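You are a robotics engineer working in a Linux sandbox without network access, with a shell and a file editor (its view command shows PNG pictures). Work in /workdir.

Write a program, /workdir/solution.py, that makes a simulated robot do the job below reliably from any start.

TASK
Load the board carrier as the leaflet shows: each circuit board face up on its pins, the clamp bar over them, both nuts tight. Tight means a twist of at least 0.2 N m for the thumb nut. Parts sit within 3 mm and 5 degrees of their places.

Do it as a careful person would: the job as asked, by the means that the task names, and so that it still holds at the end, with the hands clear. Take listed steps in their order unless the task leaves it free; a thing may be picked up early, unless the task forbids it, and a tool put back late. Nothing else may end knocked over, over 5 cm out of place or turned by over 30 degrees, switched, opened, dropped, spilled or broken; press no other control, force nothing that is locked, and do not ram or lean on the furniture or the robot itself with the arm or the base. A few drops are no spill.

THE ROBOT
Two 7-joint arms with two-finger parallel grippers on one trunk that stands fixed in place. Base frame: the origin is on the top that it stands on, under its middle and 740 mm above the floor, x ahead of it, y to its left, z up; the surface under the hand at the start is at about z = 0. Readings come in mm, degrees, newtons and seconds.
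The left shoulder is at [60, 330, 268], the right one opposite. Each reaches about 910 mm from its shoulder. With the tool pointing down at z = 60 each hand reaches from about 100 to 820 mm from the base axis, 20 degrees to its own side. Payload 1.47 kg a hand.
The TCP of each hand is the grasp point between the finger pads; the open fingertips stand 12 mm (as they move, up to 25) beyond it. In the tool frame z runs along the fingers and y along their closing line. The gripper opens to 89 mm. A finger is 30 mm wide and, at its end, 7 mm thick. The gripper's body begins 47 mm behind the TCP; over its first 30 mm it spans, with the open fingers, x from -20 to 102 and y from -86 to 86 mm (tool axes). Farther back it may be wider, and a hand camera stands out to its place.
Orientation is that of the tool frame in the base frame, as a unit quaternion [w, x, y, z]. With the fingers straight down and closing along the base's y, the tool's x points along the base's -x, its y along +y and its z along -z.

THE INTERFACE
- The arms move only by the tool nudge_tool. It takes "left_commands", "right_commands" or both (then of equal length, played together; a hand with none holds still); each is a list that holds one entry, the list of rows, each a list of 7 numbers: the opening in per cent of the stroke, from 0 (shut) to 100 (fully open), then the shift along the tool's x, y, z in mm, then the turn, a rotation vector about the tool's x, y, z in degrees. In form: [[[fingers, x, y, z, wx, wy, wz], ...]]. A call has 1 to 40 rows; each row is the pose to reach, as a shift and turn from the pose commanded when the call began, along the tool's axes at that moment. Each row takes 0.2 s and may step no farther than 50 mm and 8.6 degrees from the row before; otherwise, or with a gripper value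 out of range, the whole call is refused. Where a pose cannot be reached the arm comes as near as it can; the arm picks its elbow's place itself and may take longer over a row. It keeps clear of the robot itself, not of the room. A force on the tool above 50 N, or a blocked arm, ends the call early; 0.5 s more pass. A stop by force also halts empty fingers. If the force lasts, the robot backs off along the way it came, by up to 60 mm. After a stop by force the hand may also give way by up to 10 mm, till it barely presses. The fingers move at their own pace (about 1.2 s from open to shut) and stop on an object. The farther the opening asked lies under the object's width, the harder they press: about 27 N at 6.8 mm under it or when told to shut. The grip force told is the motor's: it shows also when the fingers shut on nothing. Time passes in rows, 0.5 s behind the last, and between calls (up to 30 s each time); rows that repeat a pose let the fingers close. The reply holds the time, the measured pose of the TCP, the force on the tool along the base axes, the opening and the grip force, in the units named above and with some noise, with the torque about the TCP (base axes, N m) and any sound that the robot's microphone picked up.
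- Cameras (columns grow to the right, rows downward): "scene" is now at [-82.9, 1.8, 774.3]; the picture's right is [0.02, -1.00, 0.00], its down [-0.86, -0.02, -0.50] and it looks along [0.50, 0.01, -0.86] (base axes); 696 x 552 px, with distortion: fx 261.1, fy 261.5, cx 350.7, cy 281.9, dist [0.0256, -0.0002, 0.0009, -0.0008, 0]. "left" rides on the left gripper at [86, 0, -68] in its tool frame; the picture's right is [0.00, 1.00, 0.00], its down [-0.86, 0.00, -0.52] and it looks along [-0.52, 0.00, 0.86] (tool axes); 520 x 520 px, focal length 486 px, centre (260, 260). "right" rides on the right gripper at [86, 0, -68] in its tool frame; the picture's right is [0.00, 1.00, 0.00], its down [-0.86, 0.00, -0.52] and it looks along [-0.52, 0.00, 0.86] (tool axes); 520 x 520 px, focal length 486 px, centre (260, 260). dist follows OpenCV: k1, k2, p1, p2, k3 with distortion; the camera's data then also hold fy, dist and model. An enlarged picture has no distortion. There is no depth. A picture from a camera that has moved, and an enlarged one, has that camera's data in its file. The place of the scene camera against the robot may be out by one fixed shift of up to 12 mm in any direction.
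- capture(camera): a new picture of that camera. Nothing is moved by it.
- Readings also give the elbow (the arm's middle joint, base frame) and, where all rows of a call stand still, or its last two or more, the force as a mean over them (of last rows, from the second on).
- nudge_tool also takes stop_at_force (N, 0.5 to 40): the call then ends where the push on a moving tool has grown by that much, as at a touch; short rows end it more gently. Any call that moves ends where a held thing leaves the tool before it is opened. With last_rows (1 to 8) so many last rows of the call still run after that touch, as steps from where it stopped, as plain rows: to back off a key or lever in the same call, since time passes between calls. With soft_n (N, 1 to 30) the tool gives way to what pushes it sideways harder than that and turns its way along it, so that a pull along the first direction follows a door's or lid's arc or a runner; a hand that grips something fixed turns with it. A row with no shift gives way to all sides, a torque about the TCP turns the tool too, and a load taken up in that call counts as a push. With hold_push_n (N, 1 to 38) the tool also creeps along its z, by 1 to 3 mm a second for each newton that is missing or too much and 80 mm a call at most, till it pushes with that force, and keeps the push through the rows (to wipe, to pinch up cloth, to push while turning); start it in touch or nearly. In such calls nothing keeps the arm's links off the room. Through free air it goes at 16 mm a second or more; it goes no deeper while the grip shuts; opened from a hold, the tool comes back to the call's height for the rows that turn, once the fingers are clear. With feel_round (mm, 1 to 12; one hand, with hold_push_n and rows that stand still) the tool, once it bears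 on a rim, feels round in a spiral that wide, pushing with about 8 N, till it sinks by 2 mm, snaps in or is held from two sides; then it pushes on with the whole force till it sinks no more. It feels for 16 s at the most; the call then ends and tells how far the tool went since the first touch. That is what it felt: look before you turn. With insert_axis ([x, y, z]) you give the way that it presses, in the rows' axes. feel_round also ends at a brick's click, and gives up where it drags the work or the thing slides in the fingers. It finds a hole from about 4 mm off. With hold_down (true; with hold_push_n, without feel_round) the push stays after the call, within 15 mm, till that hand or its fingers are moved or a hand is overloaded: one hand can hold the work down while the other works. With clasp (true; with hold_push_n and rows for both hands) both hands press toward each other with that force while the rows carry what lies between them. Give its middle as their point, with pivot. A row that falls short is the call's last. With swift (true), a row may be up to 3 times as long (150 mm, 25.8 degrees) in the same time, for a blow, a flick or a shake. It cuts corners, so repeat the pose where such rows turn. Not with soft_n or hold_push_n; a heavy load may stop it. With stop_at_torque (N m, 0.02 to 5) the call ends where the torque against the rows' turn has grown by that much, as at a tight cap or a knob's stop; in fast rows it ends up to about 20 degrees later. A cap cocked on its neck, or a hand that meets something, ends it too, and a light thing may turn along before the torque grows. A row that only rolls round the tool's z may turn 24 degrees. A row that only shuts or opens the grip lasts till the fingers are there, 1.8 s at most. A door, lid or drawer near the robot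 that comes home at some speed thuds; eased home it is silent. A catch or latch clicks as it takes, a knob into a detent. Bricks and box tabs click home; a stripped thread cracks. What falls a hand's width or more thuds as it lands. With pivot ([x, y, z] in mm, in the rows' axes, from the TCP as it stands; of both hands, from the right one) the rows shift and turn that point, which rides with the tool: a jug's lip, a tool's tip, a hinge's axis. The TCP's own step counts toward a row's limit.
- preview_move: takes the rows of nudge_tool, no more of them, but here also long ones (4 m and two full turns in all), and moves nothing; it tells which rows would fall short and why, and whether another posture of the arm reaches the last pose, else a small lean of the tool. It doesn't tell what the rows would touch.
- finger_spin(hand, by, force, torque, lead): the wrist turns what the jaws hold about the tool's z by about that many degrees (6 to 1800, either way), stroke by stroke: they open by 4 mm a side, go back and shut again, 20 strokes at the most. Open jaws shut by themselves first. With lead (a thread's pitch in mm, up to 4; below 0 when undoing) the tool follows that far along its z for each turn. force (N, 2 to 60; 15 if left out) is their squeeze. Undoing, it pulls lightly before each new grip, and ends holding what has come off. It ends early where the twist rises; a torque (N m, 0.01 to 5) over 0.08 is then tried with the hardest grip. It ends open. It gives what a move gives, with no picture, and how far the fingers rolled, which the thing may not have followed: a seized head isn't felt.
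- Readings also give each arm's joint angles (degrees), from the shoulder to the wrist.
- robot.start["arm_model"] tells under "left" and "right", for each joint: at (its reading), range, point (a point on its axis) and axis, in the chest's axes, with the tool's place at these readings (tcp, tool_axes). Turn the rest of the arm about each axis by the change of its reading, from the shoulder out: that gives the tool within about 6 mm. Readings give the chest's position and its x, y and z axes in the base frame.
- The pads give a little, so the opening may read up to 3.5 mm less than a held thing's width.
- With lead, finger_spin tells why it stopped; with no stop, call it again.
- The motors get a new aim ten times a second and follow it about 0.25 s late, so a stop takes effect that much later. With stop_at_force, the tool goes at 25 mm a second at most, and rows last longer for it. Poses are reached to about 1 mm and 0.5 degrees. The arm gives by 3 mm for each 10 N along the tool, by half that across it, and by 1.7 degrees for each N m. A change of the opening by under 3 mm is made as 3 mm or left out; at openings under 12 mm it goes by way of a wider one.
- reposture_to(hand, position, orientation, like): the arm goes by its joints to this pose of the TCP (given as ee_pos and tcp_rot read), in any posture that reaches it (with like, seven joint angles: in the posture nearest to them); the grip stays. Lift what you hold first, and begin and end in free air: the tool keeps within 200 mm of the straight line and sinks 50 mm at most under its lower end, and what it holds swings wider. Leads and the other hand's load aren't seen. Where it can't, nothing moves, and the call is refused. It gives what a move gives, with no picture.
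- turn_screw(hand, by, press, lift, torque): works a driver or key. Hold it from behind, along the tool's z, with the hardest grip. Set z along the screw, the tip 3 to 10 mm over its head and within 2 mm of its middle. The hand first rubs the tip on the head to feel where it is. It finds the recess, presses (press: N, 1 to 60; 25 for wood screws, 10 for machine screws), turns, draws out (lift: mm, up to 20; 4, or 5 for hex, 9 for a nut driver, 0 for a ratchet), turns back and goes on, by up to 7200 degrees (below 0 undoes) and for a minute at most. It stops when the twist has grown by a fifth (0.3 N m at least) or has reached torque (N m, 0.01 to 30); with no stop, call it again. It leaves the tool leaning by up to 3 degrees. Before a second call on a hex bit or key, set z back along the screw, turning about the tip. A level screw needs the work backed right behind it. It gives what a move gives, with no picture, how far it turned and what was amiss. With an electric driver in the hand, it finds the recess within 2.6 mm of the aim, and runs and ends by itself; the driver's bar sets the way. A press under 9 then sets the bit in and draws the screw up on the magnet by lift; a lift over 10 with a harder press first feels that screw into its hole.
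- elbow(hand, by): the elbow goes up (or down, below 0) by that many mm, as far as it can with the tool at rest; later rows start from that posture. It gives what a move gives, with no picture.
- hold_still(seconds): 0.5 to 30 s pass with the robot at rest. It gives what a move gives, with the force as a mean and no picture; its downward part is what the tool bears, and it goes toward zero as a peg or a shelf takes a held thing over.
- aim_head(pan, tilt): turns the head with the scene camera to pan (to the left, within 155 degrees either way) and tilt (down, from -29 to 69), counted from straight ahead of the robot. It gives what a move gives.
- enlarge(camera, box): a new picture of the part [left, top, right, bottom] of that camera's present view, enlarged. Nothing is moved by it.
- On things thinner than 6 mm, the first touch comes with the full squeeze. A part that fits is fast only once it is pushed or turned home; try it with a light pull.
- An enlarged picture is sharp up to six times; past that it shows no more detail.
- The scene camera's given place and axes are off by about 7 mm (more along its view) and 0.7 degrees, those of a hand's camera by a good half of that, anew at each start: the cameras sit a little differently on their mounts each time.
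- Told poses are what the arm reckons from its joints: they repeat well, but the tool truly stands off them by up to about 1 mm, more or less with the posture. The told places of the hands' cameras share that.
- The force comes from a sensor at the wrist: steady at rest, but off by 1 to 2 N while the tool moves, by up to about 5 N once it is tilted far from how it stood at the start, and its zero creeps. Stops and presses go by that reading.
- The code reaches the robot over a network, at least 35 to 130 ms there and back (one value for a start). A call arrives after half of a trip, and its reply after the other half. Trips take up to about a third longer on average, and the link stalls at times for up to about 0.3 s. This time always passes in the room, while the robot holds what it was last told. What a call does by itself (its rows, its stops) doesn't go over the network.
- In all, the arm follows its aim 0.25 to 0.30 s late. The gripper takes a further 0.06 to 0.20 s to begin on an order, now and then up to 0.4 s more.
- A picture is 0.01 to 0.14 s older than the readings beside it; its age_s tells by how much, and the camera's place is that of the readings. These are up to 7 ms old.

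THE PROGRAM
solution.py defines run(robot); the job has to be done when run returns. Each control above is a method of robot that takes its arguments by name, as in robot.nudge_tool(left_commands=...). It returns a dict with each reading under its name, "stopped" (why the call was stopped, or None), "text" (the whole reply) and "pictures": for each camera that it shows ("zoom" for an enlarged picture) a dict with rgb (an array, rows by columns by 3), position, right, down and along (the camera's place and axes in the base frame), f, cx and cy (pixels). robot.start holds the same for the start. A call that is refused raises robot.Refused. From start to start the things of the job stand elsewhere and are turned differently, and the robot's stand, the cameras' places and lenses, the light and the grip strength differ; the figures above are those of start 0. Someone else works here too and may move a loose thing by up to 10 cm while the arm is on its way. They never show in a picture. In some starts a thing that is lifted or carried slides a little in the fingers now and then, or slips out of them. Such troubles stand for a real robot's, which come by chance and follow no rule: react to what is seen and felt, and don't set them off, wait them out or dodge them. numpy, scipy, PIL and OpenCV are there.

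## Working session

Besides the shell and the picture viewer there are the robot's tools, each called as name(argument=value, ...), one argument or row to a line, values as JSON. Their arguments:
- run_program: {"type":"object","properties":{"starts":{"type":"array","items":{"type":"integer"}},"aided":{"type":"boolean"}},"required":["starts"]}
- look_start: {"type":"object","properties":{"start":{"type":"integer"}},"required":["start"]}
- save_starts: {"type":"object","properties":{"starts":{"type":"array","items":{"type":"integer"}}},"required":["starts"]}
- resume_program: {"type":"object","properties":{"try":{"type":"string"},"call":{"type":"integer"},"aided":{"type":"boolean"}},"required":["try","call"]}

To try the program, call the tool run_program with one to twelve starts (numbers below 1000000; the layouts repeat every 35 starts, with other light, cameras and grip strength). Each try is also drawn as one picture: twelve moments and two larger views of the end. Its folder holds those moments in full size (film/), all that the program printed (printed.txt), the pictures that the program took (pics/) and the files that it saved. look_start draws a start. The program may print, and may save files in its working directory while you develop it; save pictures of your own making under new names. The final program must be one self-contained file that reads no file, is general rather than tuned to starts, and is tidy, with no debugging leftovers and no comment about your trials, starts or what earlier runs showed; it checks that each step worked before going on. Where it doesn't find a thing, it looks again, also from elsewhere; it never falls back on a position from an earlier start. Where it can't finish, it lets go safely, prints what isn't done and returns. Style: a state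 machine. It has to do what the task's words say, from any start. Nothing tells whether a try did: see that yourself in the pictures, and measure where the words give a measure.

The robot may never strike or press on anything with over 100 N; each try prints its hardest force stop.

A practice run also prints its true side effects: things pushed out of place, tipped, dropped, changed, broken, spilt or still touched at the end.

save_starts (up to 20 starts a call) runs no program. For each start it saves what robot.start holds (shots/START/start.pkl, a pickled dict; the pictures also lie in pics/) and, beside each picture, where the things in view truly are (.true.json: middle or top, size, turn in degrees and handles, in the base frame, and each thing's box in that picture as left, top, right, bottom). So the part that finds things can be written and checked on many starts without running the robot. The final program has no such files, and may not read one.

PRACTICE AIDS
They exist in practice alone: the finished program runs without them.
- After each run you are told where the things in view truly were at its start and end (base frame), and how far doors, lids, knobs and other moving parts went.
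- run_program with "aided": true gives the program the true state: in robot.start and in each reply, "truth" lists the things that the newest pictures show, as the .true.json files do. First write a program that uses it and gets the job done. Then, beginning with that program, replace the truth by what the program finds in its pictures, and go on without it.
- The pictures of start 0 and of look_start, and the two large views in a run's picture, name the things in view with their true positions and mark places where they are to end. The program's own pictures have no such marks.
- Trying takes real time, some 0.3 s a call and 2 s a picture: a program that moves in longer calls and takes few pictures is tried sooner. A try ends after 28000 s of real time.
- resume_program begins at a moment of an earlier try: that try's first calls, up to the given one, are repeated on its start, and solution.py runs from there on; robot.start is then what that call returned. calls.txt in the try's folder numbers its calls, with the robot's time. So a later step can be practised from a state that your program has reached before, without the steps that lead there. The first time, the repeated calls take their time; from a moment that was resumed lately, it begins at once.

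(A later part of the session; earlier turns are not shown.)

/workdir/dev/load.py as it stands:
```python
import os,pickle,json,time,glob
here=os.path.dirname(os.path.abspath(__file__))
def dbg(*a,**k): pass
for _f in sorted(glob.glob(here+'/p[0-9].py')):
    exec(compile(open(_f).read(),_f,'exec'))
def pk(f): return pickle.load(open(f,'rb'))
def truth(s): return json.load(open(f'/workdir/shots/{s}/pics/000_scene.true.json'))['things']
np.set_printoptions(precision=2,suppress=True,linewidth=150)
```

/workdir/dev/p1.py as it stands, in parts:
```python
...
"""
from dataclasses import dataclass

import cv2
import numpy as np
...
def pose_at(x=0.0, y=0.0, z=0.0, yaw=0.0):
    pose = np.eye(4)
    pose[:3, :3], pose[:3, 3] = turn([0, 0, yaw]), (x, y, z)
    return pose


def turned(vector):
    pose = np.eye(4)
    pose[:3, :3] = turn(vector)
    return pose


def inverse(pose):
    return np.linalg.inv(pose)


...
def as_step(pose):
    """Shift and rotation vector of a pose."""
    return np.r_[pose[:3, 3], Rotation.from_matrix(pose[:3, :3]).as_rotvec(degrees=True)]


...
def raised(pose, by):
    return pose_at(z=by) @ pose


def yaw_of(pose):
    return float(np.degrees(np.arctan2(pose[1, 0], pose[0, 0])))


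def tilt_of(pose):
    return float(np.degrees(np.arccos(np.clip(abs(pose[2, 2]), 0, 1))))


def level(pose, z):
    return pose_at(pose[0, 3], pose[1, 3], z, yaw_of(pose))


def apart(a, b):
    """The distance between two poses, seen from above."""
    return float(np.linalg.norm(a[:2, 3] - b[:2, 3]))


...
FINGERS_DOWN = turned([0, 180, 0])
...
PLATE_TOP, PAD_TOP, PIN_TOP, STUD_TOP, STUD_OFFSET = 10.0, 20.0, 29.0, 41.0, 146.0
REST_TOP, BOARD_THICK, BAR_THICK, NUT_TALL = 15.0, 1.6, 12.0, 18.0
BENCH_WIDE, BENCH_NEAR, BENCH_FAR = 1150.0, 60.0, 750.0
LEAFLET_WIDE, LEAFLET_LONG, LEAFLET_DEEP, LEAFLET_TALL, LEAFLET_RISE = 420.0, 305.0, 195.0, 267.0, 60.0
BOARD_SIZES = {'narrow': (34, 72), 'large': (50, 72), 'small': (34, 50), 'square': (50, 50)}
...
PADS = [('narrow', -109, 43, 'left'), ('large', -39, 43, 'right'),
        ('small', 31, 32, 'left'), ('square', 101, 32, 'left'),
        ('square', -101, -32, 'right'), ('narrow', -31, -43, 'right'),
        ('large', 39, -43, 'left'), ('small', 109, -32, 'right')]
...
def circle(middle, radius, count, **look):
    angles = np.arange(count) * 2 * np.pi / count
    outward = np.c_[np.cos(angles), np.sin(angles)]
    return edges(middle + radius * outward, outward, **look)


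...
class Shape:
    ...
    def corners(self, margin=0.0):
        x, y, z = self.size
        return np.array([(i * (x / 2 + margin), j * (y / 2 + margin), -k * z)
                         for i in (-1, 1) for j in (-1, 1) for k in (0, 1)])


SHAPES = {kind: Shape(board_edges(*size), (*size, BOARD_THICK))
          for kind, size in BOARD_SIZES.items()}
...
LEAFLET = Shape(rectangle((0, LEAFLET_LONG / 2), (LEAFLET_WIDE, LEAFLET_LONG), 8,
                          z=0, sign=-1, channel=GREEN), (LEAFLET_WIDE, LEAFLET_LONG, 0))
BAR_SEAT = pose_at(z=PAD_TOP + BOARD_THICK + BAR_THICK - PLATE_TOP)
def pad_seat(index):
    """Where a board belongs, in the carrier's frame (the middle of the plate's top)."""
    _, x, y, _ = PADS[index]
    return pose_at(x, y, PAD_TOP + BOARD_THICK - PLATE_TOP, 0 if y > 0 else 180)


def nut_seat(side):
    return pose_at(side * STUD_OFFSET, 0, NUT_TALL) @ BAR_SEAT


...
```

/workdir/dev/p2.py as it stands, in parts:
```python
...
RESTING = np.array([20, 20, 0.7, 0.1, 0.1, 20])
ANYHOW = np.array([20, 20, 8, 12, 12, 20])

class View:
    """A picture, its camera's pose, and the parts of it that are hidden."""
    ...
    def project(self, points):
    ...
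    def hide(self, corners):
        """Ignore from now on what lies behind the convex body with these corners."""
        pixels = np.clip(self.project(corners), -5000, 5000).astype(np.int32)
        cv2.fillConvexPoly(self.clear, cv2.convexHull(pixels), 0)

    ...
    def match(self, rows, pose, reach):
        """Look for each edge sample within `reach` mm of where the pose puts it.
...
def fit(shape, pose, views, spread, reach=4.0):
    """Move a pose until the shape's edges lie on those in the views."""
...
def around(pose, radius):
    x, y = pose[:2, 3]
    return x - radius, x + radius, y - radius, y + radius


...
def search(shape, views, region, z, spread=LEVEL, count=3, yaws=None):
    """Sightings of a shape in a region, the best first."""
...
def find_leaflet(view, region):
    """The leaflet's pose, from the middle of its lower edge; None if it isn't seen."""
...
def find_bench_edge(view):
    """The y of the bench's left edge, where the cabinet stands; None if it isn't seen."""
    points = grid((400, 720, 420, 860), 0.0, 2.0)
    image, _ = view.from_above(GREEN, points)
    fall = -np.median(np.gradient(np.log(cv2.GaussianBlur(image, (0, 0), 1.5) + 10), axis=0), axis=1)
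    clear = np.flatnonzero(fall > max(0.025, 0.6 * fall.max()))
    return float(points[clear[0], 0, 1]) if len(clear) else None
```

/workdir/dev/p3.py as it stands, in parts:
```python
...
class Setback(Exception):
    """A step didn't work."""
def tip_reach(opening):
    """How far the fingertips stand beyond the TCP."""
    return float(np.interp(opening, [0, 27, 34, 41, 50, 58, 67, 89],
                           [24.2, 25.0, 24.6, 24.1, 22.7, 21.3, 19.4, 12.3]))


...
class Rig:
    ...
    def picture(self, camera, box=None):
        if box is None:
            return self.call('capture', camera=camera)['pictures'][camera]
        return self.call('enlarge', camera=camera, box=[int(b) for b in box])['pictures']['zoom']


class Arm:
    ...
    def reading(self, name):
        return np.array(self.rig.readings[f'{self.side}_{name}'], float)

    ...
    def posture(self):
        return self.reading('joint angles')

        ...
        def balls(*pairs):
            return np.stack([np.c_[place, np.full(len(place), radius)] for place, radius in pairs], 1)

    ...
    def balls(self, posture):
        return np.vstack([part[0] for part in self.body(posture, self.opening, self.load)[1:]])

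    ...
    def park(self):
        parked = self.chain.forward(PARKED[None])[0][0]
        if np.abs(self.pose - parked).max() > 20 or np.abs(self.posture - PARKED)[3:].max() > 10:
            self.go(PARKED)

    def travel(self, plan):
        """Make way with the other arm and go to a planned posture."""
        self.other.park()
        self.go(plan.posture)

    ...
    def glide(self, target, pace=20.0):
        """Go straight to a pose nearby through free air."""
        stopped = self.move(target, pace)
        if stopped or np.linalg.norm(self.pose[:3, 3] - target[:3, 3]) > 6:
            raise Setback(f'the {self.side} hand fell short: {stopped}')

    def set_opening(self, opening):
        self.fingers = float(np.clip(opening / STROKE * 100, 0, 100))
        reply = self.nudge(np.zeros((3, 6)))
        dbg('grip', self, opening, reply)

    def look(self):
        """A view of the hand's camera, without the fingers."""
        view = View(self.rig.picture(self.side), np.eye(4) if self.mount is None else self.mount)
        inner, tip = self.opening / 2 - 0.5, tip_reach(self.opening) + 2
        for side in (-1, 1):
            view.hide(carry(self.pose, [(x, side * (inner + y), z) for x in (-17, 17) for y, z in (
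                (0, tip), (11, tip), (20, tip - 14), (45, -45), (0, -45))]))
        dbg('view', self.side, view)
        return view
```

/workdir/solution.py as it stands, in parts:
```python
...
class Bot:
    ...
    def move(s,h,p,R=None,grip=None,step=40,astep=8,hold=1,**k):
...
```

View /workdir/v.png

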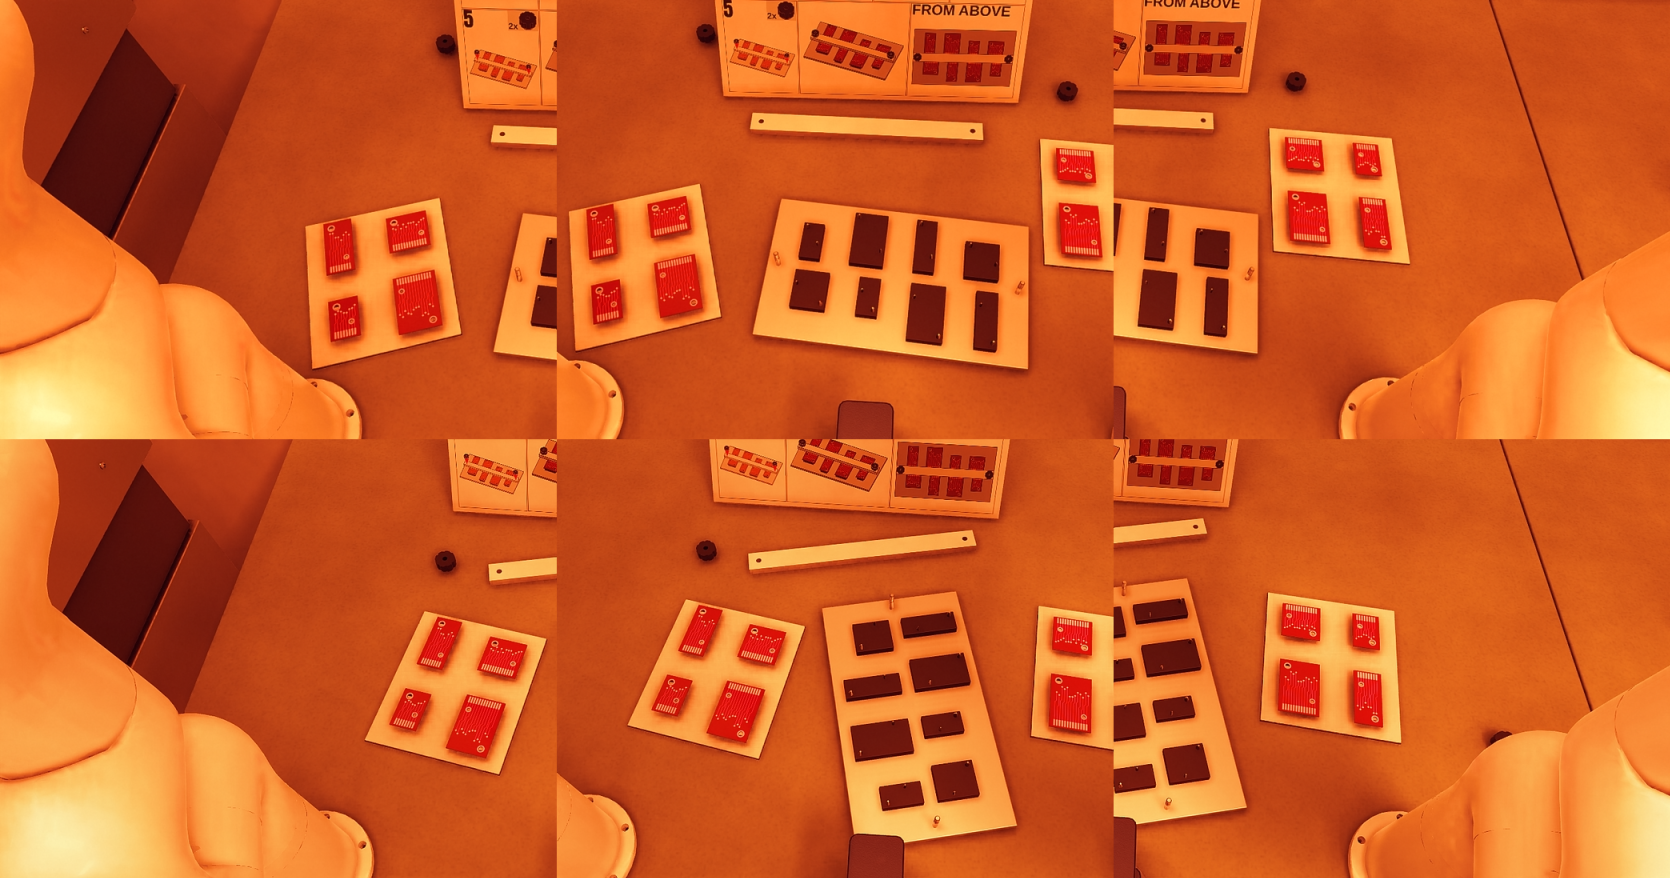

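```bash
cd /workdir; cat > dev/p4.py <<'E'


# ---------------------------------------------------------------- the job

@dataclass
class Handling:
    width: float    # between the fingers
    depth: float    # of the fingertips under the thing's top
    yaws: tuple     # of the hand against the thing
    top: float      # height of its top where it waits
    entry: float    # how far over its seat it meets the pins or studs
    aside: float    # how far along the tool's x the camera looks at it from


HANDLING = {kind: Handling(wide, 7.5, (90, -90), REST_TOP + BOARD_THICK, PIN_TOP - PAD_TOP, 0)
            for kind, (wide, _) in BOARD_SIZES.items()}
HANDLING['bar'] = Handling(28, 9, (0, 180), BAR_THICK, STUD_TOP - PAD_TOP - BOARD_THICK, 110)
HANDLING['nut'] = Handling(26, 11.5, tuple(range(0, 360, 30)), NUT_TALL,
                           STUD_TOP - PAD_TOP - BOARD_THICK - BAR_THICK, 0)
GOOD = 0.75         # the score from which a sighting is believed
LOOK_HEIGHT = 55.0


@dataclass
class Part:
    name: str
    kind: str
    seat: np.ndarray    # in the carrier's frame
    side: str = ''
    done: bool = False
    setbacks: int = 0


def grip_pose(kind, yaw, lean=0.0):
    """The tool's pose, in the thing's frame, when it holds that thing."""
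    handling = HANDLING[kind]
    depth = min(handling.depth, SHAPES[kind].size[2] - 3 - 15 * abs(np.sin(np.radians(lean)))) if lean else handling.depth
    return (pose_at(z=-depth, yaw=yaw) @ FINGERS_DOWN @ turned([0, lean, 0])
            @ pose_at(z=-tip_reach(handling.width)))


def load_balls(kind, in_hand):
    """Balls round a held thing, in the tool's frame."""
    wide, long, _ = SHAPES[kind].size
    places = [(x, 0, -5) for x in np.linspace(-1, 1, 9) * max(wide - long, 0) / 2]
    radius = np.hypot(min(wide, long), long) / 2
    return np.c_[carry(in_hand, np.unique(places, axis=0)), np.full(len(np.unique(places, axis=0)), radius)]


class State(Enum):
    SURVEY = auto()
    CALIBRATE = auto()
    CHOOSE = auto()
    APPROACH = auto()
    GRASP = auto()
    CARRY = auto()
    INSERT = auto()
    TIGHTEN = auto()
    VERIFY = auto()
    RECOVER = auto()
    FINISH = auto()


class Job:
    def __init__(self, robot):
        self.rig = Rig(robot)
        self.parts = [Part(f'{kind} board on pad {index + 1}', kind, pad_seat(index), side)
                      for index, (kind, _, _, side) in enumerate(PADS)]
        self.parts += [Part('clamp bar', 'bar', BAR_SEAT), Part('first nut', 'nut', nut_seat(-1)),
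                       Part('second nut', 'nut', nut_seat(1))]
        self.part = self.arm = self.grip = self.found = self.in_hand = None
        self.carrier = None
        self.loose = {kind: [] for kind in SHAPES}
        self.scene, self.scene_error = [], np.eye(4)

    def run(self):
        state = State.SURVEY
        while state:
            dbg('state', state, self)
            try:
                state = getattr(self, state.name.lower())()
            except Setback as setback:
                print(f'{state.name.lower()}: {setback}')
                state = State.RECOVER if state != State.RECOVER else None

    # ------------------------------------------------------------ finding

    def carrier_shape(self):
        return carrier_shape([i for i in range(len(PADS)) if self.parts[i].done], self.parts[len(PADS)].done)

    def photograph(self):
        """The scene camera's whole view, and the bench in three enlarged pieces."""
        self.rig.call('aim_head', pan=3, tilt=60)
        whole = View(self.rig.picture('scene'))
        views = [whole]
        for y in (-330, 40, 410):
            pixels = whole.project(np.array([(x, y + dy, 0) for x in (60, 700) for dy in (-210, 210)]))
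            box = np.r_[np.maximum(pixels.min(0), 0), np.minimum(pixels.max(0), whole.clear.shape[::-1])]
            views.append(View(self.rig.picture('scene', box)))
        for view in views:
            view.camera = view.told @ self.scene_error
            dbg('view', 'scene', view)
        return views

    def survey(self):
        left = self.rig.arms['left']
        self.rig.room.cabinet = max(self.rig.room.cabinet, (left.balls(left.posture) @ (0, 1, 0, 1)).max() + 15)
        for arm in self.rig.arms.values():
            arm.park()
        self.scene = self.photograph()
        found = search(self.carrier_shape(), self.scene[1:], (120, 560, -280, 380), PLATE_TOP, SCENE, 2)
        dbg('fit', 'carrier', self.carrier_shape(), found[0], self.scene[2])
        if not found or found[0].score < GOOD:
            raise Setback("the carrier isn't seen")
        self.carrier = found[0].pose
        self.map_room()
        return State.CALIBRATE

    def map_room(self):
        room, edge = self.rig.room, find_bench_edge(self.scene[0])
        leaflet = find_leaflet(self.scene[0], (420, 640, -300, 320))
        room.cabinet = 480.0 if edge is None else edge
        room.leaflet = room.leaflet if leaflet is None else leaflet
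        dbg('print', 'room', room.cabinet, as_step(level(room.leaflet, 0)))

    def calibrate(self):
        seen = self.carrier
        self.carrier = level(seen, PLATE_TOP)
        for arm in sorted(self.rig.arms.values(), key=lambda arm: arm.side == self.parts[0].side):
            self.calibrate_hand(arm)
        self.scene_error = inverse(self.scene[0].told) @ self.carrier @ inverse(seen) @ self.scene[0].camera
        dbg('print', 'scene error', as_step(self.scene_error))
        for view in self.scene:
            view.camera = view.told @ self.scene_error
        self.map_room()
        self.find_loose(SHAPES)
        return State.CHOOSE

    def calibrate_hand(self, arm):
        """Look at the carrier from all round, to learn how the hand's camera sits."""
        plans = []
        for yaw in range(0, 360, 20):
            pose = pose_at(*self.carrier[:2, 3], 165, yaw) @ FINGERS_DOWN @ pose_at(x=40)
            plans += filter(None, [arm.plan([pose], STROKE)])
        plans = sorted((plan for plan in plans if plan.cost < 4), key=lambda plan: plan.posture[6])
        if len(plans) < 6:
            raise Setback(f"the {arm.side} hand can't get round the carrier")
        views = []
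        for index in np.linspace(0, len(plans) - 1, 4).round().astype(int):
            arm.travel(plans[index])
            views.append(arm.look())
        shape = self.carrier_shape()
        found = search(shape, views[:1], around(self.carrier, 50), PLATE_TOP, RESTING, 1,
                       yaw_of(self.carrier) + np.arange(-4, 5))
        sighting, mount = calibrate(shape, found[0].pose if found else self.carrier, views,
                                    np.array([30, 30, 0.3, 0.05, 0.05, 20]),
                                    np.array([4, 4, 4, 0.4, 0.4, 0.4]), np.array([0.15] * 3 + [0.03] * 3))
        dbg('fit', 'carrier', shape, sighting, views[0])
        dbg('print', 'mount', arm.side, as_step(mount))
        if sighting.score < GOOD:
            raise Setback(f"the {arm.side} camera can't be calibrated")
        arm.mount, self.carrier = mount, sighting.pose

    def find_loose(self, kinds):
        views = self.scene[1:]
        if self.rig.room.leaflet is not None:
            for view in views:
                view.hide(carry(self.rig.room.leaflet, LEAFLET.corners() + (0, LEAFLET_LONG / 2, 0)))
        cabinet = self.rig.room.cabinet
        for kind in kinds:
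            found = search(SHAPES[kind], views, (90, 700, max(cabinet - BENCH_WIDE, -560), min(cabinet, 640)),
                           HANDLING[kind].top, RESTING, 5)
            dbg('print', kind, [(np.round(as_step(s.pose)[[0, 1, 5]]).tolist(), round(s.score, 2), round(s.seen, 2)) for s in found if s.score > 0.6])
            seats = [self.carrier @ part.seat for part in self.parts if part.kind == kind and part.done]
            self.loose[kind] = [s.pose for s in found if s.score > 0.85 and s.seen > 0.5
                                and all(apart(s.pose, seat) > 12 for seat in seats)]

    # ------------------------------------------------------------ taking

    def choose(self):
        self.part = next((part for part in self.parts if not part.done), None)
        if self.part is None:
            return State.FINISH
        poses = self.loose[self.part.kind]
        if not poses:
            raise Setback(f"the {self.part.name} isn't seen")
        seat = self.carrier @ self.part.seat
        toward = {'left': 1, 'right': -1, '': 0}[self.part.side]
        poses.sort(key=lambda pose: apart(pose, seat) - 10 * toward * pose[1, 3])
        self.found = poses.pop(0)
        return State.APPROACH

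    def seats(self):
        """The poses in which the part may end."""
        period = SHAPES[self.part.kind].period or 30
        return [self.carrier @ self.part.seat @ pose_at(yaw=yaw) for yaw in np.arange(0, 360, period)]

    def plan_seat(self, arm, grip, near=None):
        """The best plan for bringing the part, held thus, to its seat, and that seat."""
        handling, load = HANDLING[self.part.kind], load_balls(self.part.kind, inverse(grip))
        plans = [(arm.plan([seat @ grip @ pose_at(-30, 0, -LOOK_HEIGHT), seat @ grip],
                           handling.width + 8, load, near), seat) for seat in self.seats()]
        roll = (arm.posture if near is None else near)[6]
        return min(((plan, seat) for plan, seat in plans if plan), default=(None, None),
                   key=lambda pair: pair[0].cost + abs(pair[0].posture[6] - roll) / 200)

    def plan_pick(self):
        kind, handling, choices = self.part.kind, HANDLING[self.part.kind], []
        for arm in self.rig.arms.values():
            for yaw in handling.yaws:
                grip = grip_pose(kind, yaw)
                grasp = self.found @ grip
                plan = arm.plan([grasp @ pose_at(handling.aside, 0, -LOOK_HEIGHT), grasp], handling.width + 18)
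                onward = plan and self.plan_seat(arm, grip, plan.posture)[0]
                if onward:
                    effort = abs(onward.posture[6] - plan.posture[6]) / 200 + apart(grasp, pose_at(60, 330 * arm.out)) / 300
                    choices.append((plan.cost + onward.cost + effort + 0.3 * (arm is not self.arm), arm, grip, plan))
        if not choices:
            raise Setback(f'the {self.part.name} is out of reach')
        return min(choices, key=lambda choice: choice[0])[1:]

    def approach(self):
        self.arm, self.grip, plan = self.plan_pick()
        arm, shape, handling = self.arm, SHAPES[self.part.kind], HANDLING[self.part.kind]
        arm.travel(plan)
        arm.set_opening(handling.width + 18)
        view = arm.look()
        sighting = fit(shape, self.found, [view], RESTING, 9.0)
        dbg('fit', self.part.kind, shape, sighting, view)
        if sighting.score < GOOD:
            raise Setback(f"the {self.part.name} isn't where it was")
        self.found = sighting.pose
        return State.GRASP

    def grasp(self):
        arm, handling = self.arm, HANDLING[self.part.kind]
        grasp = level(self.found, handling.top) @ self.grip
        arm.glide(grasp @ pose_at(z=-handling.depth - 10))
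        if arm.move(grasp, 3, stop_at_force=4):
            raise Setback('a finger met something')
        arm.move(grasp)
        self.in_hand = inverse(arm.pose) @ self.found
        arm.set_opening(handling.width - 9)
        if abs(arm.opening - handling.width + 1) > 4:
            raise Setback(f"the {self.part.name} isn't between the fingers")
        arm.load = load_balls(self.part.kind, self.in_hand)
        arm.glide(raised(arm.pose, 48), 10)
        return State.CARRY

    # ------------------------------------------------------------ fitting

    def carry(self):
        plan, self.seat = self.plan_seat(self.arm, inverse(self.in_hand))
        if plan is None:
            raise Setback(f'the seat of the {self.part.name} is out of reach')
        self.arm.travel(plan)
        return State.INSERT

    def insert(self):
        arm, shape, handling = self.arm, SHAPES[self.part.kind], HANDLING[self.part.kind]
        view = arm.look()
        held = fit(shape, arm.pose @ self.in_hand, [view], ANYHOW, 4.0)
        dbg('fit', 'held', shape, held, view)
        dbg('print', 'slid', as_step(inverse(self.in_hand) @ inverse(arm.pose) @ held.pose))
        if held.score < 0.6:
            raise Setback(f"the {self.part.name} isn't seen in the hand")
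        if self.part.kind == 'bar':
            held.pose = held.pose @ pose_at(x=(inverse(held.pose) @ arm.pose @ self.in_hand)[0, 3])
        self.in_hand = inverse(arm.pose) @ held.pose
        view.hide(carry(held.pose, shape.corners(2)))
        carrier = fit(self.carrier_shape(), self.carrier, [view], RESTING, 4.0)
        dbg('fit', 'carrier', self.carrier_shape(), carrier, view)
        if carrier.score < 0.6:
            raise Setback("the carrier isn't where it was")
        seat = carrier.pose @ inverse(self.carrier) @ self.seat
        self.carrier = carrier.pose
        target = seat @ inverse(self.in_hand)
        arm.glide(raised(target, handling.entry + 4))
        arm.move(raised(target, handling.entry + 3))
        arm.move(raised(target, -2), 1.5, stop_at_force=5)
        height = (arm.pose @ self.in_hand)[2, 3] - seat[2, 3]
        dbg('print', 'height', height)
        if self.part.kind == 'nut':
            return State.TIGHTEN
        if height > 3:
            raise Setback(f"the {self.part.name} doesn't go down")
        arm.set_opening(handling.width + 9)
        arm.load = arm.load[:0]
        return State.VERIFY

    def tighten(self):
        return None

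    def verify(self):
        arm, shape = self.arm, SHAPES[self.part.kind]
        arm.glide(raised(arm.pose, LOOK_HEIGHT))
        view = arm.look()
        sighting = fit(shape, self.seat, [view], ANYHOW, 4.0)
        dbg('fit', 'placed', shape, sighting, view)
        dbg('print', 'placed', as_step(inverse(self.seat) @ sighting.pose))
        self.part.done = True
        return State.CHOOSE

    def recover(self):
        return None

    def finish(self):
        for arm in self.rig.arms.values():
            arm.park()


def run(robot):
    Job(robot).run()
E
cat > dev/dbg.py <<'E'


# dev only
import pickle as _pickle
_n = [0]
np.set_printoptions(precision=2, suppress=True, linewidth=200)
_log = open('log.txt', 'w')
def _p(*a):
    print(*a, file=_log, flush=True)
_print = print
def print(*a, **k):
    if not k:
        _print(*a, file=_log, flush=True)
    _print(*a, **k)
def dbg(what, *a):
    if what == 'print':
        _p('  ', *a)
    elif what == 'state':
        _p('STATE', a[0].name, a[1].part.name if a[1].part else '', 't=%.0f' % a[1].rig.readings['clock'], 'call', getattr(a[1].rig, '_calls', 0))
        if not hasattr(a[1].rig, '_calls'):
            rig = a[1].rig; rig._calls = 0; old = rig.call
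            def call(control, **k):
                r = old(control, **k); rig._calls += 1
                if control in ('finger_spin',) or r.get('stopped') or 'sound' in r.get('text', '').lower() or 'heard' in r.get('text', '').lower():
                    _p('   TEXT', control, [l for l in r['text'].split('\n') if not l.startswith(('left_', 'right_', 'chest', 'head', 'clock'))])
                return r
            rig.call = call
        try:
            j = a[1]
            _pickle.dump({k: v for k, v in j.__dict__.items() if k not in ('rig', 'scene', 'arm')} | dict(
                state=a[0].name, arm=j.arm and j.arm.side, room=j.rig.room.__dict__,
                arms={s: dict(fingers=m.fingers, mount=m.mount, load=m.load) for s, m in j.rig.arms.items()},
                model={s: m.chain.__dict__ for s, m in j.rig.arms.items()},
                parts=[dict(p.__dict__) for p in j.parts], part=j.part and [p is j.part for p in j.parts].index(True)),
                open('job%03d.pkl' % j.rig._calls, 'wb'))
        except Exception as e:
            _p('no dump', e)
    elif what == 'go':
        arm, q, pose, r = a
        _p('   go', arm.side, pose[:3, 3].round(), 'q', q.round(), 'dq', np.abs(arm.posture - q).max().round(1), 'err', as_step(inverse(pose) @ arm.pose), r['stopped'] or '')
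    elif what == 'move':
        arm, t, r = a
        _p('   move', t[:3, 3].round(1), 'err', np.r_[arm.pose[:3, 3] - t[:3, 3], as_step(inverse(t) @ arm.pose)[3:]], 'F', arm.reading('ft_force'), 'o', arm.opening, r['stopped'] or '')
    elif what == 'grip':
        arm, o, r = a
        _p('   grip', o, '->', arm.opening, arm.reading('grip_force'), 'F', arm.reading('ft_force'), r['stopped'] or '')
    elif what == 'view':
        _n[0] += 1
        v = a[1]; v.name = 'v%03d_%s' % (_n[0], a[0])
        _pickle.dump(dict(picture=v.picture, camera=v.camera, clear=np.packbits(v.clear)), open(v.name + '.pkl', 'wb'))
    elif what == 'fit':
        name, shape, s, v = a
        _p('   fit', name, v.name, s.pose[:3, 3], 'yaw %.2f tilt %.2f score %.2f seen %.2f' % (yaw_of(s.pose), tilt_of(s.pose), s.score, s.seen))
        im = np.asarray(v.picture['rgb']).copy(); im[v.clear == 0] = im[v.clear == 0] // 2 + np.array([0, 30, 60], np.uint8)
        im = cv2.resize(im, None, fx=1.5, fy=1.5)
        pts, _, off, found = v.match(shape.edges, s.pose, 0.7)
        for p, o, f in zip(v.project(pts), off, found):
            cv2.circle(im, tuple(int(x) for x in ((p + 0.5) * 1.5 - 0.5) * 8), 10, (0, 255, 0) if f and abs(o) < 1.5 else (0, 120, 255), -1, cv2.LINE_AA, 3)
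        cv2.imwrite('%s_%s.jpg' % (v.name, name), im[..., ::-1])
_view_init = View.__init__
def _init(self, picture, *a, **k):
    _view_init(self, picture, *a, **k); self.picture = picture; self.name = 'v'
View.__init__ = _init
E
cat > dev/build.py <<'E'
import sys,glob
final='final' in sys.argv
s=''.join(open(f).read() for f in sorted(glob.glob('/workdir/dev/p[0-9].py')))
if final: s=''.join(l for l in s.splitlines(True) if not l.strip().startswith('dbg('))
else: s+=open('/workdir/dev/dbg.py').read()
for f in sys.argv[1:]:
    if f.endswith('.py'): s+='\n'+open(f).read()
open('/workdir/solution.py','w').write(s)
compile(s,'solution.py','exec'); print(len(s.splitlines()),'lines')
E
python - <<'E'
s=open('/workdir/dev/p1.py').read()
s=s.replace("from dataclasses import dataclass\n","from dataclasses import dataclass\nfrom enum import Enum, auto\n")
open('/workdir/dev/p1.py','w').write(s)
s=open('/workdir/dev/p2.py').read()
s=s.replace("ANYHOW = np","SCENE = np.array([20, 20, 10, 0.7, 0.7, 20])\nANYHOW = np")
open('/workdir/dev/p2.py','w').write(s)
E
python dev/build.py
```

```text
1165 lines
```

run_program(
  starts=[0],
)

```text
start 0: the program ran to its end; ended at 53 s after 27 calls; force stops 0; side effects: none; picture: runs/010_start0/film.png
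truly, at the start (base frame, mm): board carrier middle [325.0, -30.0, 20.0], turned -81.0 degrees; narrow circuit board middle [352.0, 340.0, 16.0], turned -68.0 degrees; large circuit board middle [384.0, -288.0, 16.0], turned -117.0 degrees; small circuit board middle [263.0, 305.0, 16.0], turned -68.0 degrees; square circuit board middle [383.0, 262.0, 16.0], turned -68.0 degrees; square circuit board middle [469.0, -331.0, 16.0], turned 63.0 degrees; narrow circuit board middle [345.0, -362.0, 16.0], turned 63.0 degrees; large circuit board middle [294.0, 227.0, 16.0], turned 112.0 degrees; small circuit board middle [431.0, -406.0, 16.0], turned 63.0 degrees; clamp bar middle [473.0, -31.0, 6.0], turned -91.0 degrees; thumb nut middle [532.0, 242.0, 9.0], turned 94.0 degrees; thumb nut middle [523.0, -158.0, 9.0], turned -129.0 degrees; board rest middle [407.0, -347.0, 8.0], turned -117.0 degrees; board rest middle [323.0, 284.0, 8.0], turned -68.0 degrees; leaflet middle [662.0, -39.0, 133.0], turned -91.0 degrees
truly, at the end (base frame, mm): board carrier middle [325.0, -30.0, 20.0], turned -81.0 degrees; narrow circuit board middle [352.0, 340.0, 16.0], turned -68.0 degrees; large circuit board middle [384.0, -288.0, 16.0], turned -117.0 degrees; small circuit board middle [263.0, 305.0, 16.0], turned -68.0 degrees; square circuit board middle [383.0, 262.0, 16.0], turned -68.0 degrees; square circuit board middle [469.0, -331.0, 16.0], turned 63.0 degrees; narrow circuit board middle [345.0, -362.0, 16.0], turned 63.0 degrees; large circuit board middle [294.0, 227.0, 16.0], turned 112.0 degrees; small circuit board middle [431.0, -406.0, 16.0], turned 63.0 degrees; clamp bar middle [473.0, -31.0, 6.0], turned -91.0 degrees; thumb nut middle [532.0,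 242.0, 9.0], turned 94.0 degrees; thumb nut middle [523.0, -158.0, 9.0], turned -129.0 degrees; board rest middle [323.0, 284.0, 8.0], turned -68.0 degrees
approach: the narrow board on pad 1 isn't where it was
```

```bash
cd /workdir/runs/010_start0; cat log.txt; ls
```

```text
STATE SURVEY  t=0 call 0
   go left [493. 254. 478.] q [ 70.   0. -60.  75.   0. 105.   0.] dq 21.1 err [ 0.22 -0.42 -0.55  0.01  0.11 -0.24] 
   go right [ 493. -254.  478.] q [ 70.   0. -60.  75.   0. 105.   0.] dq 7.3 err [ 0.05 -0.88  0.71  0.12 -0.11  0.02] 
   fit carrier v003_scene [310.29 -18.05  18.88] yaw -80.32 tilt 1.19 score 1.00 seen 1.00
   room 566.0 [555.93 -24.16   0.    -0.    -0.   -90.48]
STATE CALIBRATE  t=8 call 7
   go right [280. -44. 165.] q [ 109.  -28.  -54.  143.  -27.   57. -146.] dq 2.3 err [ 0.12 -0.45  0.   -0.1  -0.04 -0.13] 
   go right [303.  21. 165.] q [ 67.  -4. -12. 132.  -1.  52. -44.] dq 0.3 err [ 0.54  0.16 -0.29 -0.15 -0.18  0.02] 
   go right [350. -18. 165.] q [ 62.  -4. -14. 132.  -1.  52.  48.] dq 4.4 err [-0.18  0.15  0.31  0.11  0.    0.23] 
   go right [290. -53. 165.] q [-10. -31.  57. 143.  30.  58. 146.] dq 0.5 err [ 0.21  0.37  0.11 -0.11  0.2   0.25] 
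   fit carrier v005_right [324.91 -29.07   6.73] yaw -80.20 tilt 0.01 score 0.99 seen 1.00
   mount right [ 1.11  1.6   1.   -0.04 -0.05 -0.04]
   go right [ 493. -254.  478.] q [ 70.   0. -60.  75.   0. 105.   0.] dq 14.5 err [-0.32  0.07  0.01 -0.22 -0.14 -0.1 ] 
   go left [294.  -3. 165.] q [ 125.  -19.  -67.  135.  -22.   55. -148.] dq 2.4 err [-0.22 -0.67  0.3  -0.04 -0.11 -0.01] 
   go left [318. -68. 165.] q [ 70.   5. -13. 122.   1.  53. -44.] dq 2.9 err [-0.36  0.7  -0.1   0.02  0.16 -0.02] 
   go left [365. -29. 165.] q [ 71.   5. -22. 123.   2.  53.  48.] dq 7.2 err [ 0.52 -0.88  0.4  -0.11  0.12 -0.  ] 
   go left [305.   6. 165.] q [-25. -28.  73. 134.  32.  59. 148.] dq 0.2 err [ 0.24  0.15  0.11  0.15  0.04 -0.1 ] 
   fit carrier v009_left [324.9  -30.13  17.46] yaw -80.80 tilt 0.03 score 0.99 seen 0.98
   mount left [ 0.47  2.32  1.85 -0.15 -0.17 -0.11]
   scene error [-4.88 -5.43  9.04  0.39  1.19 -0.13]
   room 544.0 [570.6  -38.56   0.    -0.    -0.   -90.86]
   narrow [([349.0, -366.0, 63.0], np.float64(1.0), 1.0), ([357.0, 343.0, -68.0], np.float64(1.0), 1.0), ([426.0, -406.0, 62.0], np.float64(0.82), 1.0)]
   large [([298.0, 228.0, 112.0], np.float64(1.0), 1.0), ([387.0, -291.0, -117.0], np.float64(1.0), 1.0), ([464.0, -330.0, 63.0], np.float64(0.77), 1.0)]
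   small [([267.0, 307.0, -68.0], np.float64(1.0), 1.0), ([435.0, -411.0, 63.0], np.float64(0.99), 1.0), ([359.0, -372.0, 63.0], np.float64(0.75), 1.0)]
   square [([474.0, -335.0, 62.0], np.float64(1.0), 1.0), ([388.0, 264.0, -68.0], np.float64(1.0), 1.0), ([439.0, -404.0, 63.0], np.float64(0.71), 1.0)]
   bar [([475.0, -31.0, 89.0], np.float64(1.0), 1.0), ([478.0, -15.0, 89.0], np.float64(0.78), 1.0), ([477.0, -138.0, 89.0], np.float64(0.61), 1.0)]
   nut [([538.0, 243.0, -0.0], np.float64(1.0), 1.0), ([528.0, -161.0, -0.0], np.float64(1.0), 1.0)]
STATE CHOOSE  t=40 call 24
STATE APPROACH narrow board on pad 1 t=40 call 24
   go left [357. 343.  89.] q [-19. -20.  18. 162.  10.  38.  12.] dq 2.0 err [ 0.27 -0.1   0.01  0.02 -0.14  0.02] 
   grip 52 -> 52.0 0.1 F [ 0.2  0.1 -0.1] 
   fit narrow v013_left [356.62 342.15  17.97] yaw -66.72 tilt 0.03 score 0.35 seen 1.00
approach: the narrow board on pad 1 isn't where it was
STATE RECOVER narrow board on pad 1 t=53 call 27
calls.txt
film
film.png
job000.pkl
job007.pkl
job024.pkl
job027.pkl
log.txt
pics
printed.txt
solution.py
v001_scene.pkl
v002_scene.pkl
v003_scene.pkl
v003_scene_carrier.jpg
v004_scene.pkl
v005_right.pkl
v005_right_carrier.jpg
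v006_right.pkl
v007_right.pkl
v008_right.pkl
v009_left.pkl
v009_left_carrier.jpg
v010_left.pkl
v011_left.pkl
v012_left.pkl
v013_left.pkl
v013_left_narrow.jpg
```

```bash
cd /workdir; cat >> dev/load.py <<'E'
def loadview(f):
    d=pk(f); v=View(d['picture']); v.camera=d['camera']; v.picture=d['picture']
    v.clear=np.unpackbits(d['clear'])[:v.clear.size].reshape(v.clear.shape).copy(); return v
def overlay(shape,pose,v,scale=1.5):
    im=np.asarray(v.picture['rgb']).copy(); im[v.clear==0]=im[v.clear==0]//2+np.array([0,30,60],np.uint8)
    im=cv2.resize(im,None,fx=scale,fy=scale)
    pts,_,off,found=v.match(shape.edges,pose,0.7)
    for p,o,f in zip(v.project(pts),off,found):
        cv2.circle(im,tuple(int(x) for x in ((p+0.5)*scale-0.5)*8),10,(0,255,0) if f and abs(o)<1.5 else (0,120,255),-1,cv2.LINE_AA,3)
    return im[...,::-1]
E
cat > dev/t_cal.py <<'E'
import sys; sys.path.insert(0,'/workdir/dev')
from load import *
d='/workdir/runs/010_start0/'
for side,ids in (('right',(5,6,7,8)),('left',(9,10,11,12))):
  for wob in (0.15,0.3):
    views=[loadview(d+'v%03d_%s.pkl'%(i,side)) for i in ids]
    s,m=calibrate(carrier_shape(),pose_at(325,-29,10,-80.2),views,np.array([30,30,.05,.01,.01,20]),np.array([4,4,4,.4,.4,.4]),np.array([wob]*3+[wob/5]*3))
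    print(side,as_step(s.pose),s.score,as_step(m))
    for v in views: print('    ',as_step(inverse(v.told@m)@v.camera))
v=loadview(d+'v013_left.pkl'); v.camera=v.told@m
s=fit(SHAPES['narrow'],pose_at(357,343,16.6,-68),[v],RESTING,9.0); print(as_step(s.pose),s.score)
cv2.imwrite('/workdir/v.png',np.hstack([overlay(SHAPES['narrow'],s.pose,v),overlay(carrier_shape(),pose_at(324.9,-30,10,-80.8),views[1])]))
E
python dev/t_cal.py
```

```text
right [324.9  -29.08  10.     0.    -0.   -80.19] 0.9939024390243902 [ 1.12  3.29 -1.8  -0.04 -0.05 -0.04]
     [-0.08 -0.09 -0.05  0.02 -0.02 -0.04]
     [-0.05  0.04  0.05  0.03  0.   -0.02]
     [ 0.   -0.17  0.08 -0.01  0.    0.03]
     [ 0.13  0.23 -0.09 -0.04  0.01  0.03]
right [324.85 -29.08  10.     0.    -0.   -80.19] 0.9932926829268293 [ 1.14  3.23 -1.8  -0.05 -0.05 -0.04]
     [-0.02 -0.11 -0.06  0.02 -0.02 -0.05]
     [-0.1   0.19  0.04  0.06 -0.   -0.02]
     [-0.05 -0.34  0.13 -0.06  0.01  0.03]
     [ 0.18  0.28 -0.12 -0.03  0.01  0.04]
left [324.93 -30.17  10.    -0.    -0.   -80.8 ] 0.9943644333124608 [ 0.47 -1.53  8.24 -0.15 -0.17 -0.11]
     [-0.05  0.03  0.07 -0.01  0.01  0.01]
     [ 0.08  0.09 -0.06 -0.   -0.01 -0.  ]
     [-0.02 -0.11  0.02  0.   -0.02 -0.01]
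     [-0.02 -0.   -0.02  0.01  0.01  0.  ]
left [324.97 -30.13  10.    -0.     0.   -80.8 ] 0.9943679599499374 [ 0.47 -1.54  8.22 -0.16 -0.17 -0.11]
     [-0.09  0.01  0.09 -0.01  0.03  0.02]
     [ 0.14  0.16 -0.05  0.   -0.03 -0.01]
     [-0.   -0.21  0.02 -0.01 -0.03 -0.01]
     [-0.04  0.02 -0.02  0.02  0.03  0.01]
[351.59 340.06  15.37  -0.05   0.03 -68.15] 0.9916666666666667
```

View /workdir/v.png

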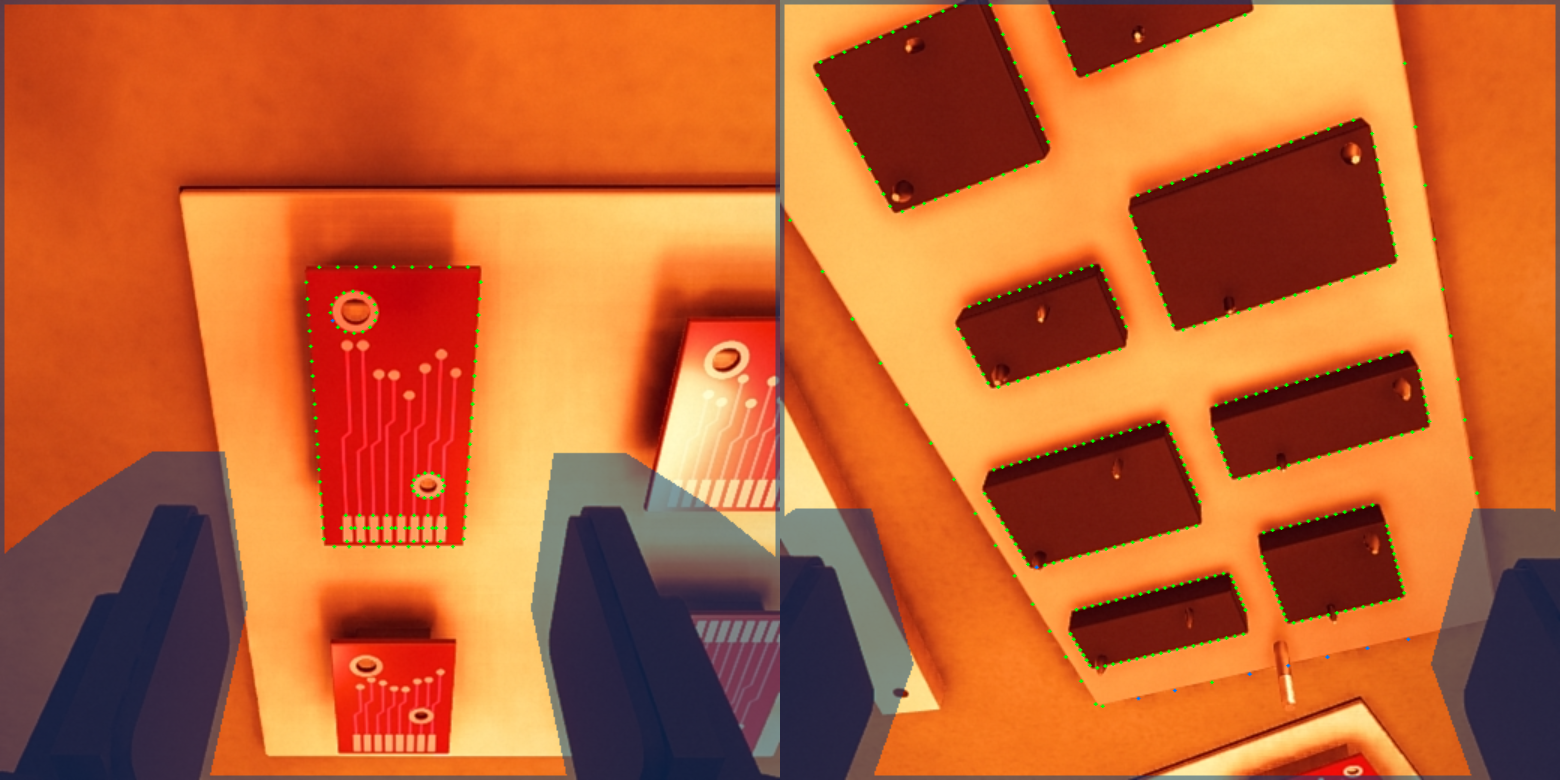

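```bash
cd /workdir; python - <<'E'
s=open('/workdir/dev/p4.py').read()
s=s.replace("found[0].pose if found else self.carrier, views,\n                                    np.array([30, 30, 0.3, 0.05, 0.05, 20]),","level(found[0].pose if found else self.carrier, PLATE_TOP), views,\n                                    np.array([30, 30, 0.05, 0.01, 0.01, 20]),")
s=s.replace("@ FINGERS_DOWN @ pose_at(x=40)","@ FINGERS_DOWN @ pose_at(x=70)")
s=s.replace("round(s.score, 2)","round(float(s.score), 2)")
open('/workdir/dev/p4.py','w').write(s)
s=open('/workdir/dev/p3.py').read()
s=s.replace("(0, tip), (11, tip), (20, tip - 14), (45, -45), (0, -45))]))","(0, tip), (10, tip), (17, tip - 14), (22, -20), (0, -20))]))")
open('/workdir/dev/p3.py','w').write(s)
E
python dev/build.py
```

```text
1165 lines
```

run_program(
  starts=[0],
)

```text
start 0: the program ran to its end; ended at 176 s after 104 calls; force stops 0; side effects: board square is still touched; picture: runs/011_start0/film.png
truly, at the start (base frame, mm): board carrier middle [325.0, -30.0, 20.0], turned -81.0 degrees; narrow circuit board middle [352.0, 340.0, 16.0], turned -68.0 degrees; large circuit board middle [384.0, -288.0, 16.0], turned -117.0 degrees; small circuit board middle [263.0, 305.0, 16.0], turned -68.0 degrees; square circuit board middle [383.0, 262.0, 16.0], turned -68.0 degrees; square circuit board middle [469.0, -331.0, 16.0], turned 63.0 degrees; narrow circuit board middle [345.0, -362.0, 16.0], turned 63.0 degrees; large circuit board middle [294.0, 227.0, 16.0], turned 112.0 degrees; small circuit board middle [431.0, -406.0, 16.0], turned 63.0 degrees; clamp bar middle [473.0, -31.0, 6.0], turned -91.0 degrees; thumb nut middle [532.0, 242.0, 9.0], turned 94.0 degrees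; thumb nut middle [523.0, -158.0, 9.0], turned -129.0 degrees; board rest middle [407.0, -347.0, 8.0], turned -117.0 degrees; board rest middle [323.0, 284.0, 8.0], turned -68.0 degrees; leaflet middle [662.0, -39.0, 133.0], turned -91.0 degrees
truly, at the end (base frame, mm): board carrier middle [325.0, -30.0, 20.0], turned -81.0 degrees; narrow circuit board middle [351.0, 85.0, 22.0], turned -80.0 degrees; large circuit board middle [362.0, 16.0, 22.0], turned -81.0 degrees; small circuit board middle [363.0, -55.0, 22.0], turned -81.0 degrees; square circuit board middle [374.0, -124.0, 22.0], turned -81.0 degrees; square circuit board middle [279.0, 65.0, 30.0], turned 99.0 degrees; narrow circuit board middle [345.0, -362.0, 16.0], turned 63.0 degrees; large circuit board middle [294.0, 227.0, 16.0], turned 112.0 degrees; small circuit board middle [431.0, -406.0, 16.0], turned 63.0 degrees; clamp bar middle [473.0, -31.0, 6.0], turned -91.0 degrees; thumb nut middle [532.0, 242.0, 9.0], turned 94.0 degrees; board rest middle [323.0, 284.0, 8.0], turned -68.0 degrees; leaflet middle [662.0, -39.0, 133.0], turned -91.0 degrees; board rest middle [407.0, -347.0, 8.0], turned -117.0 degrees
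insert: the square board on pad 5 doesn't go down
```

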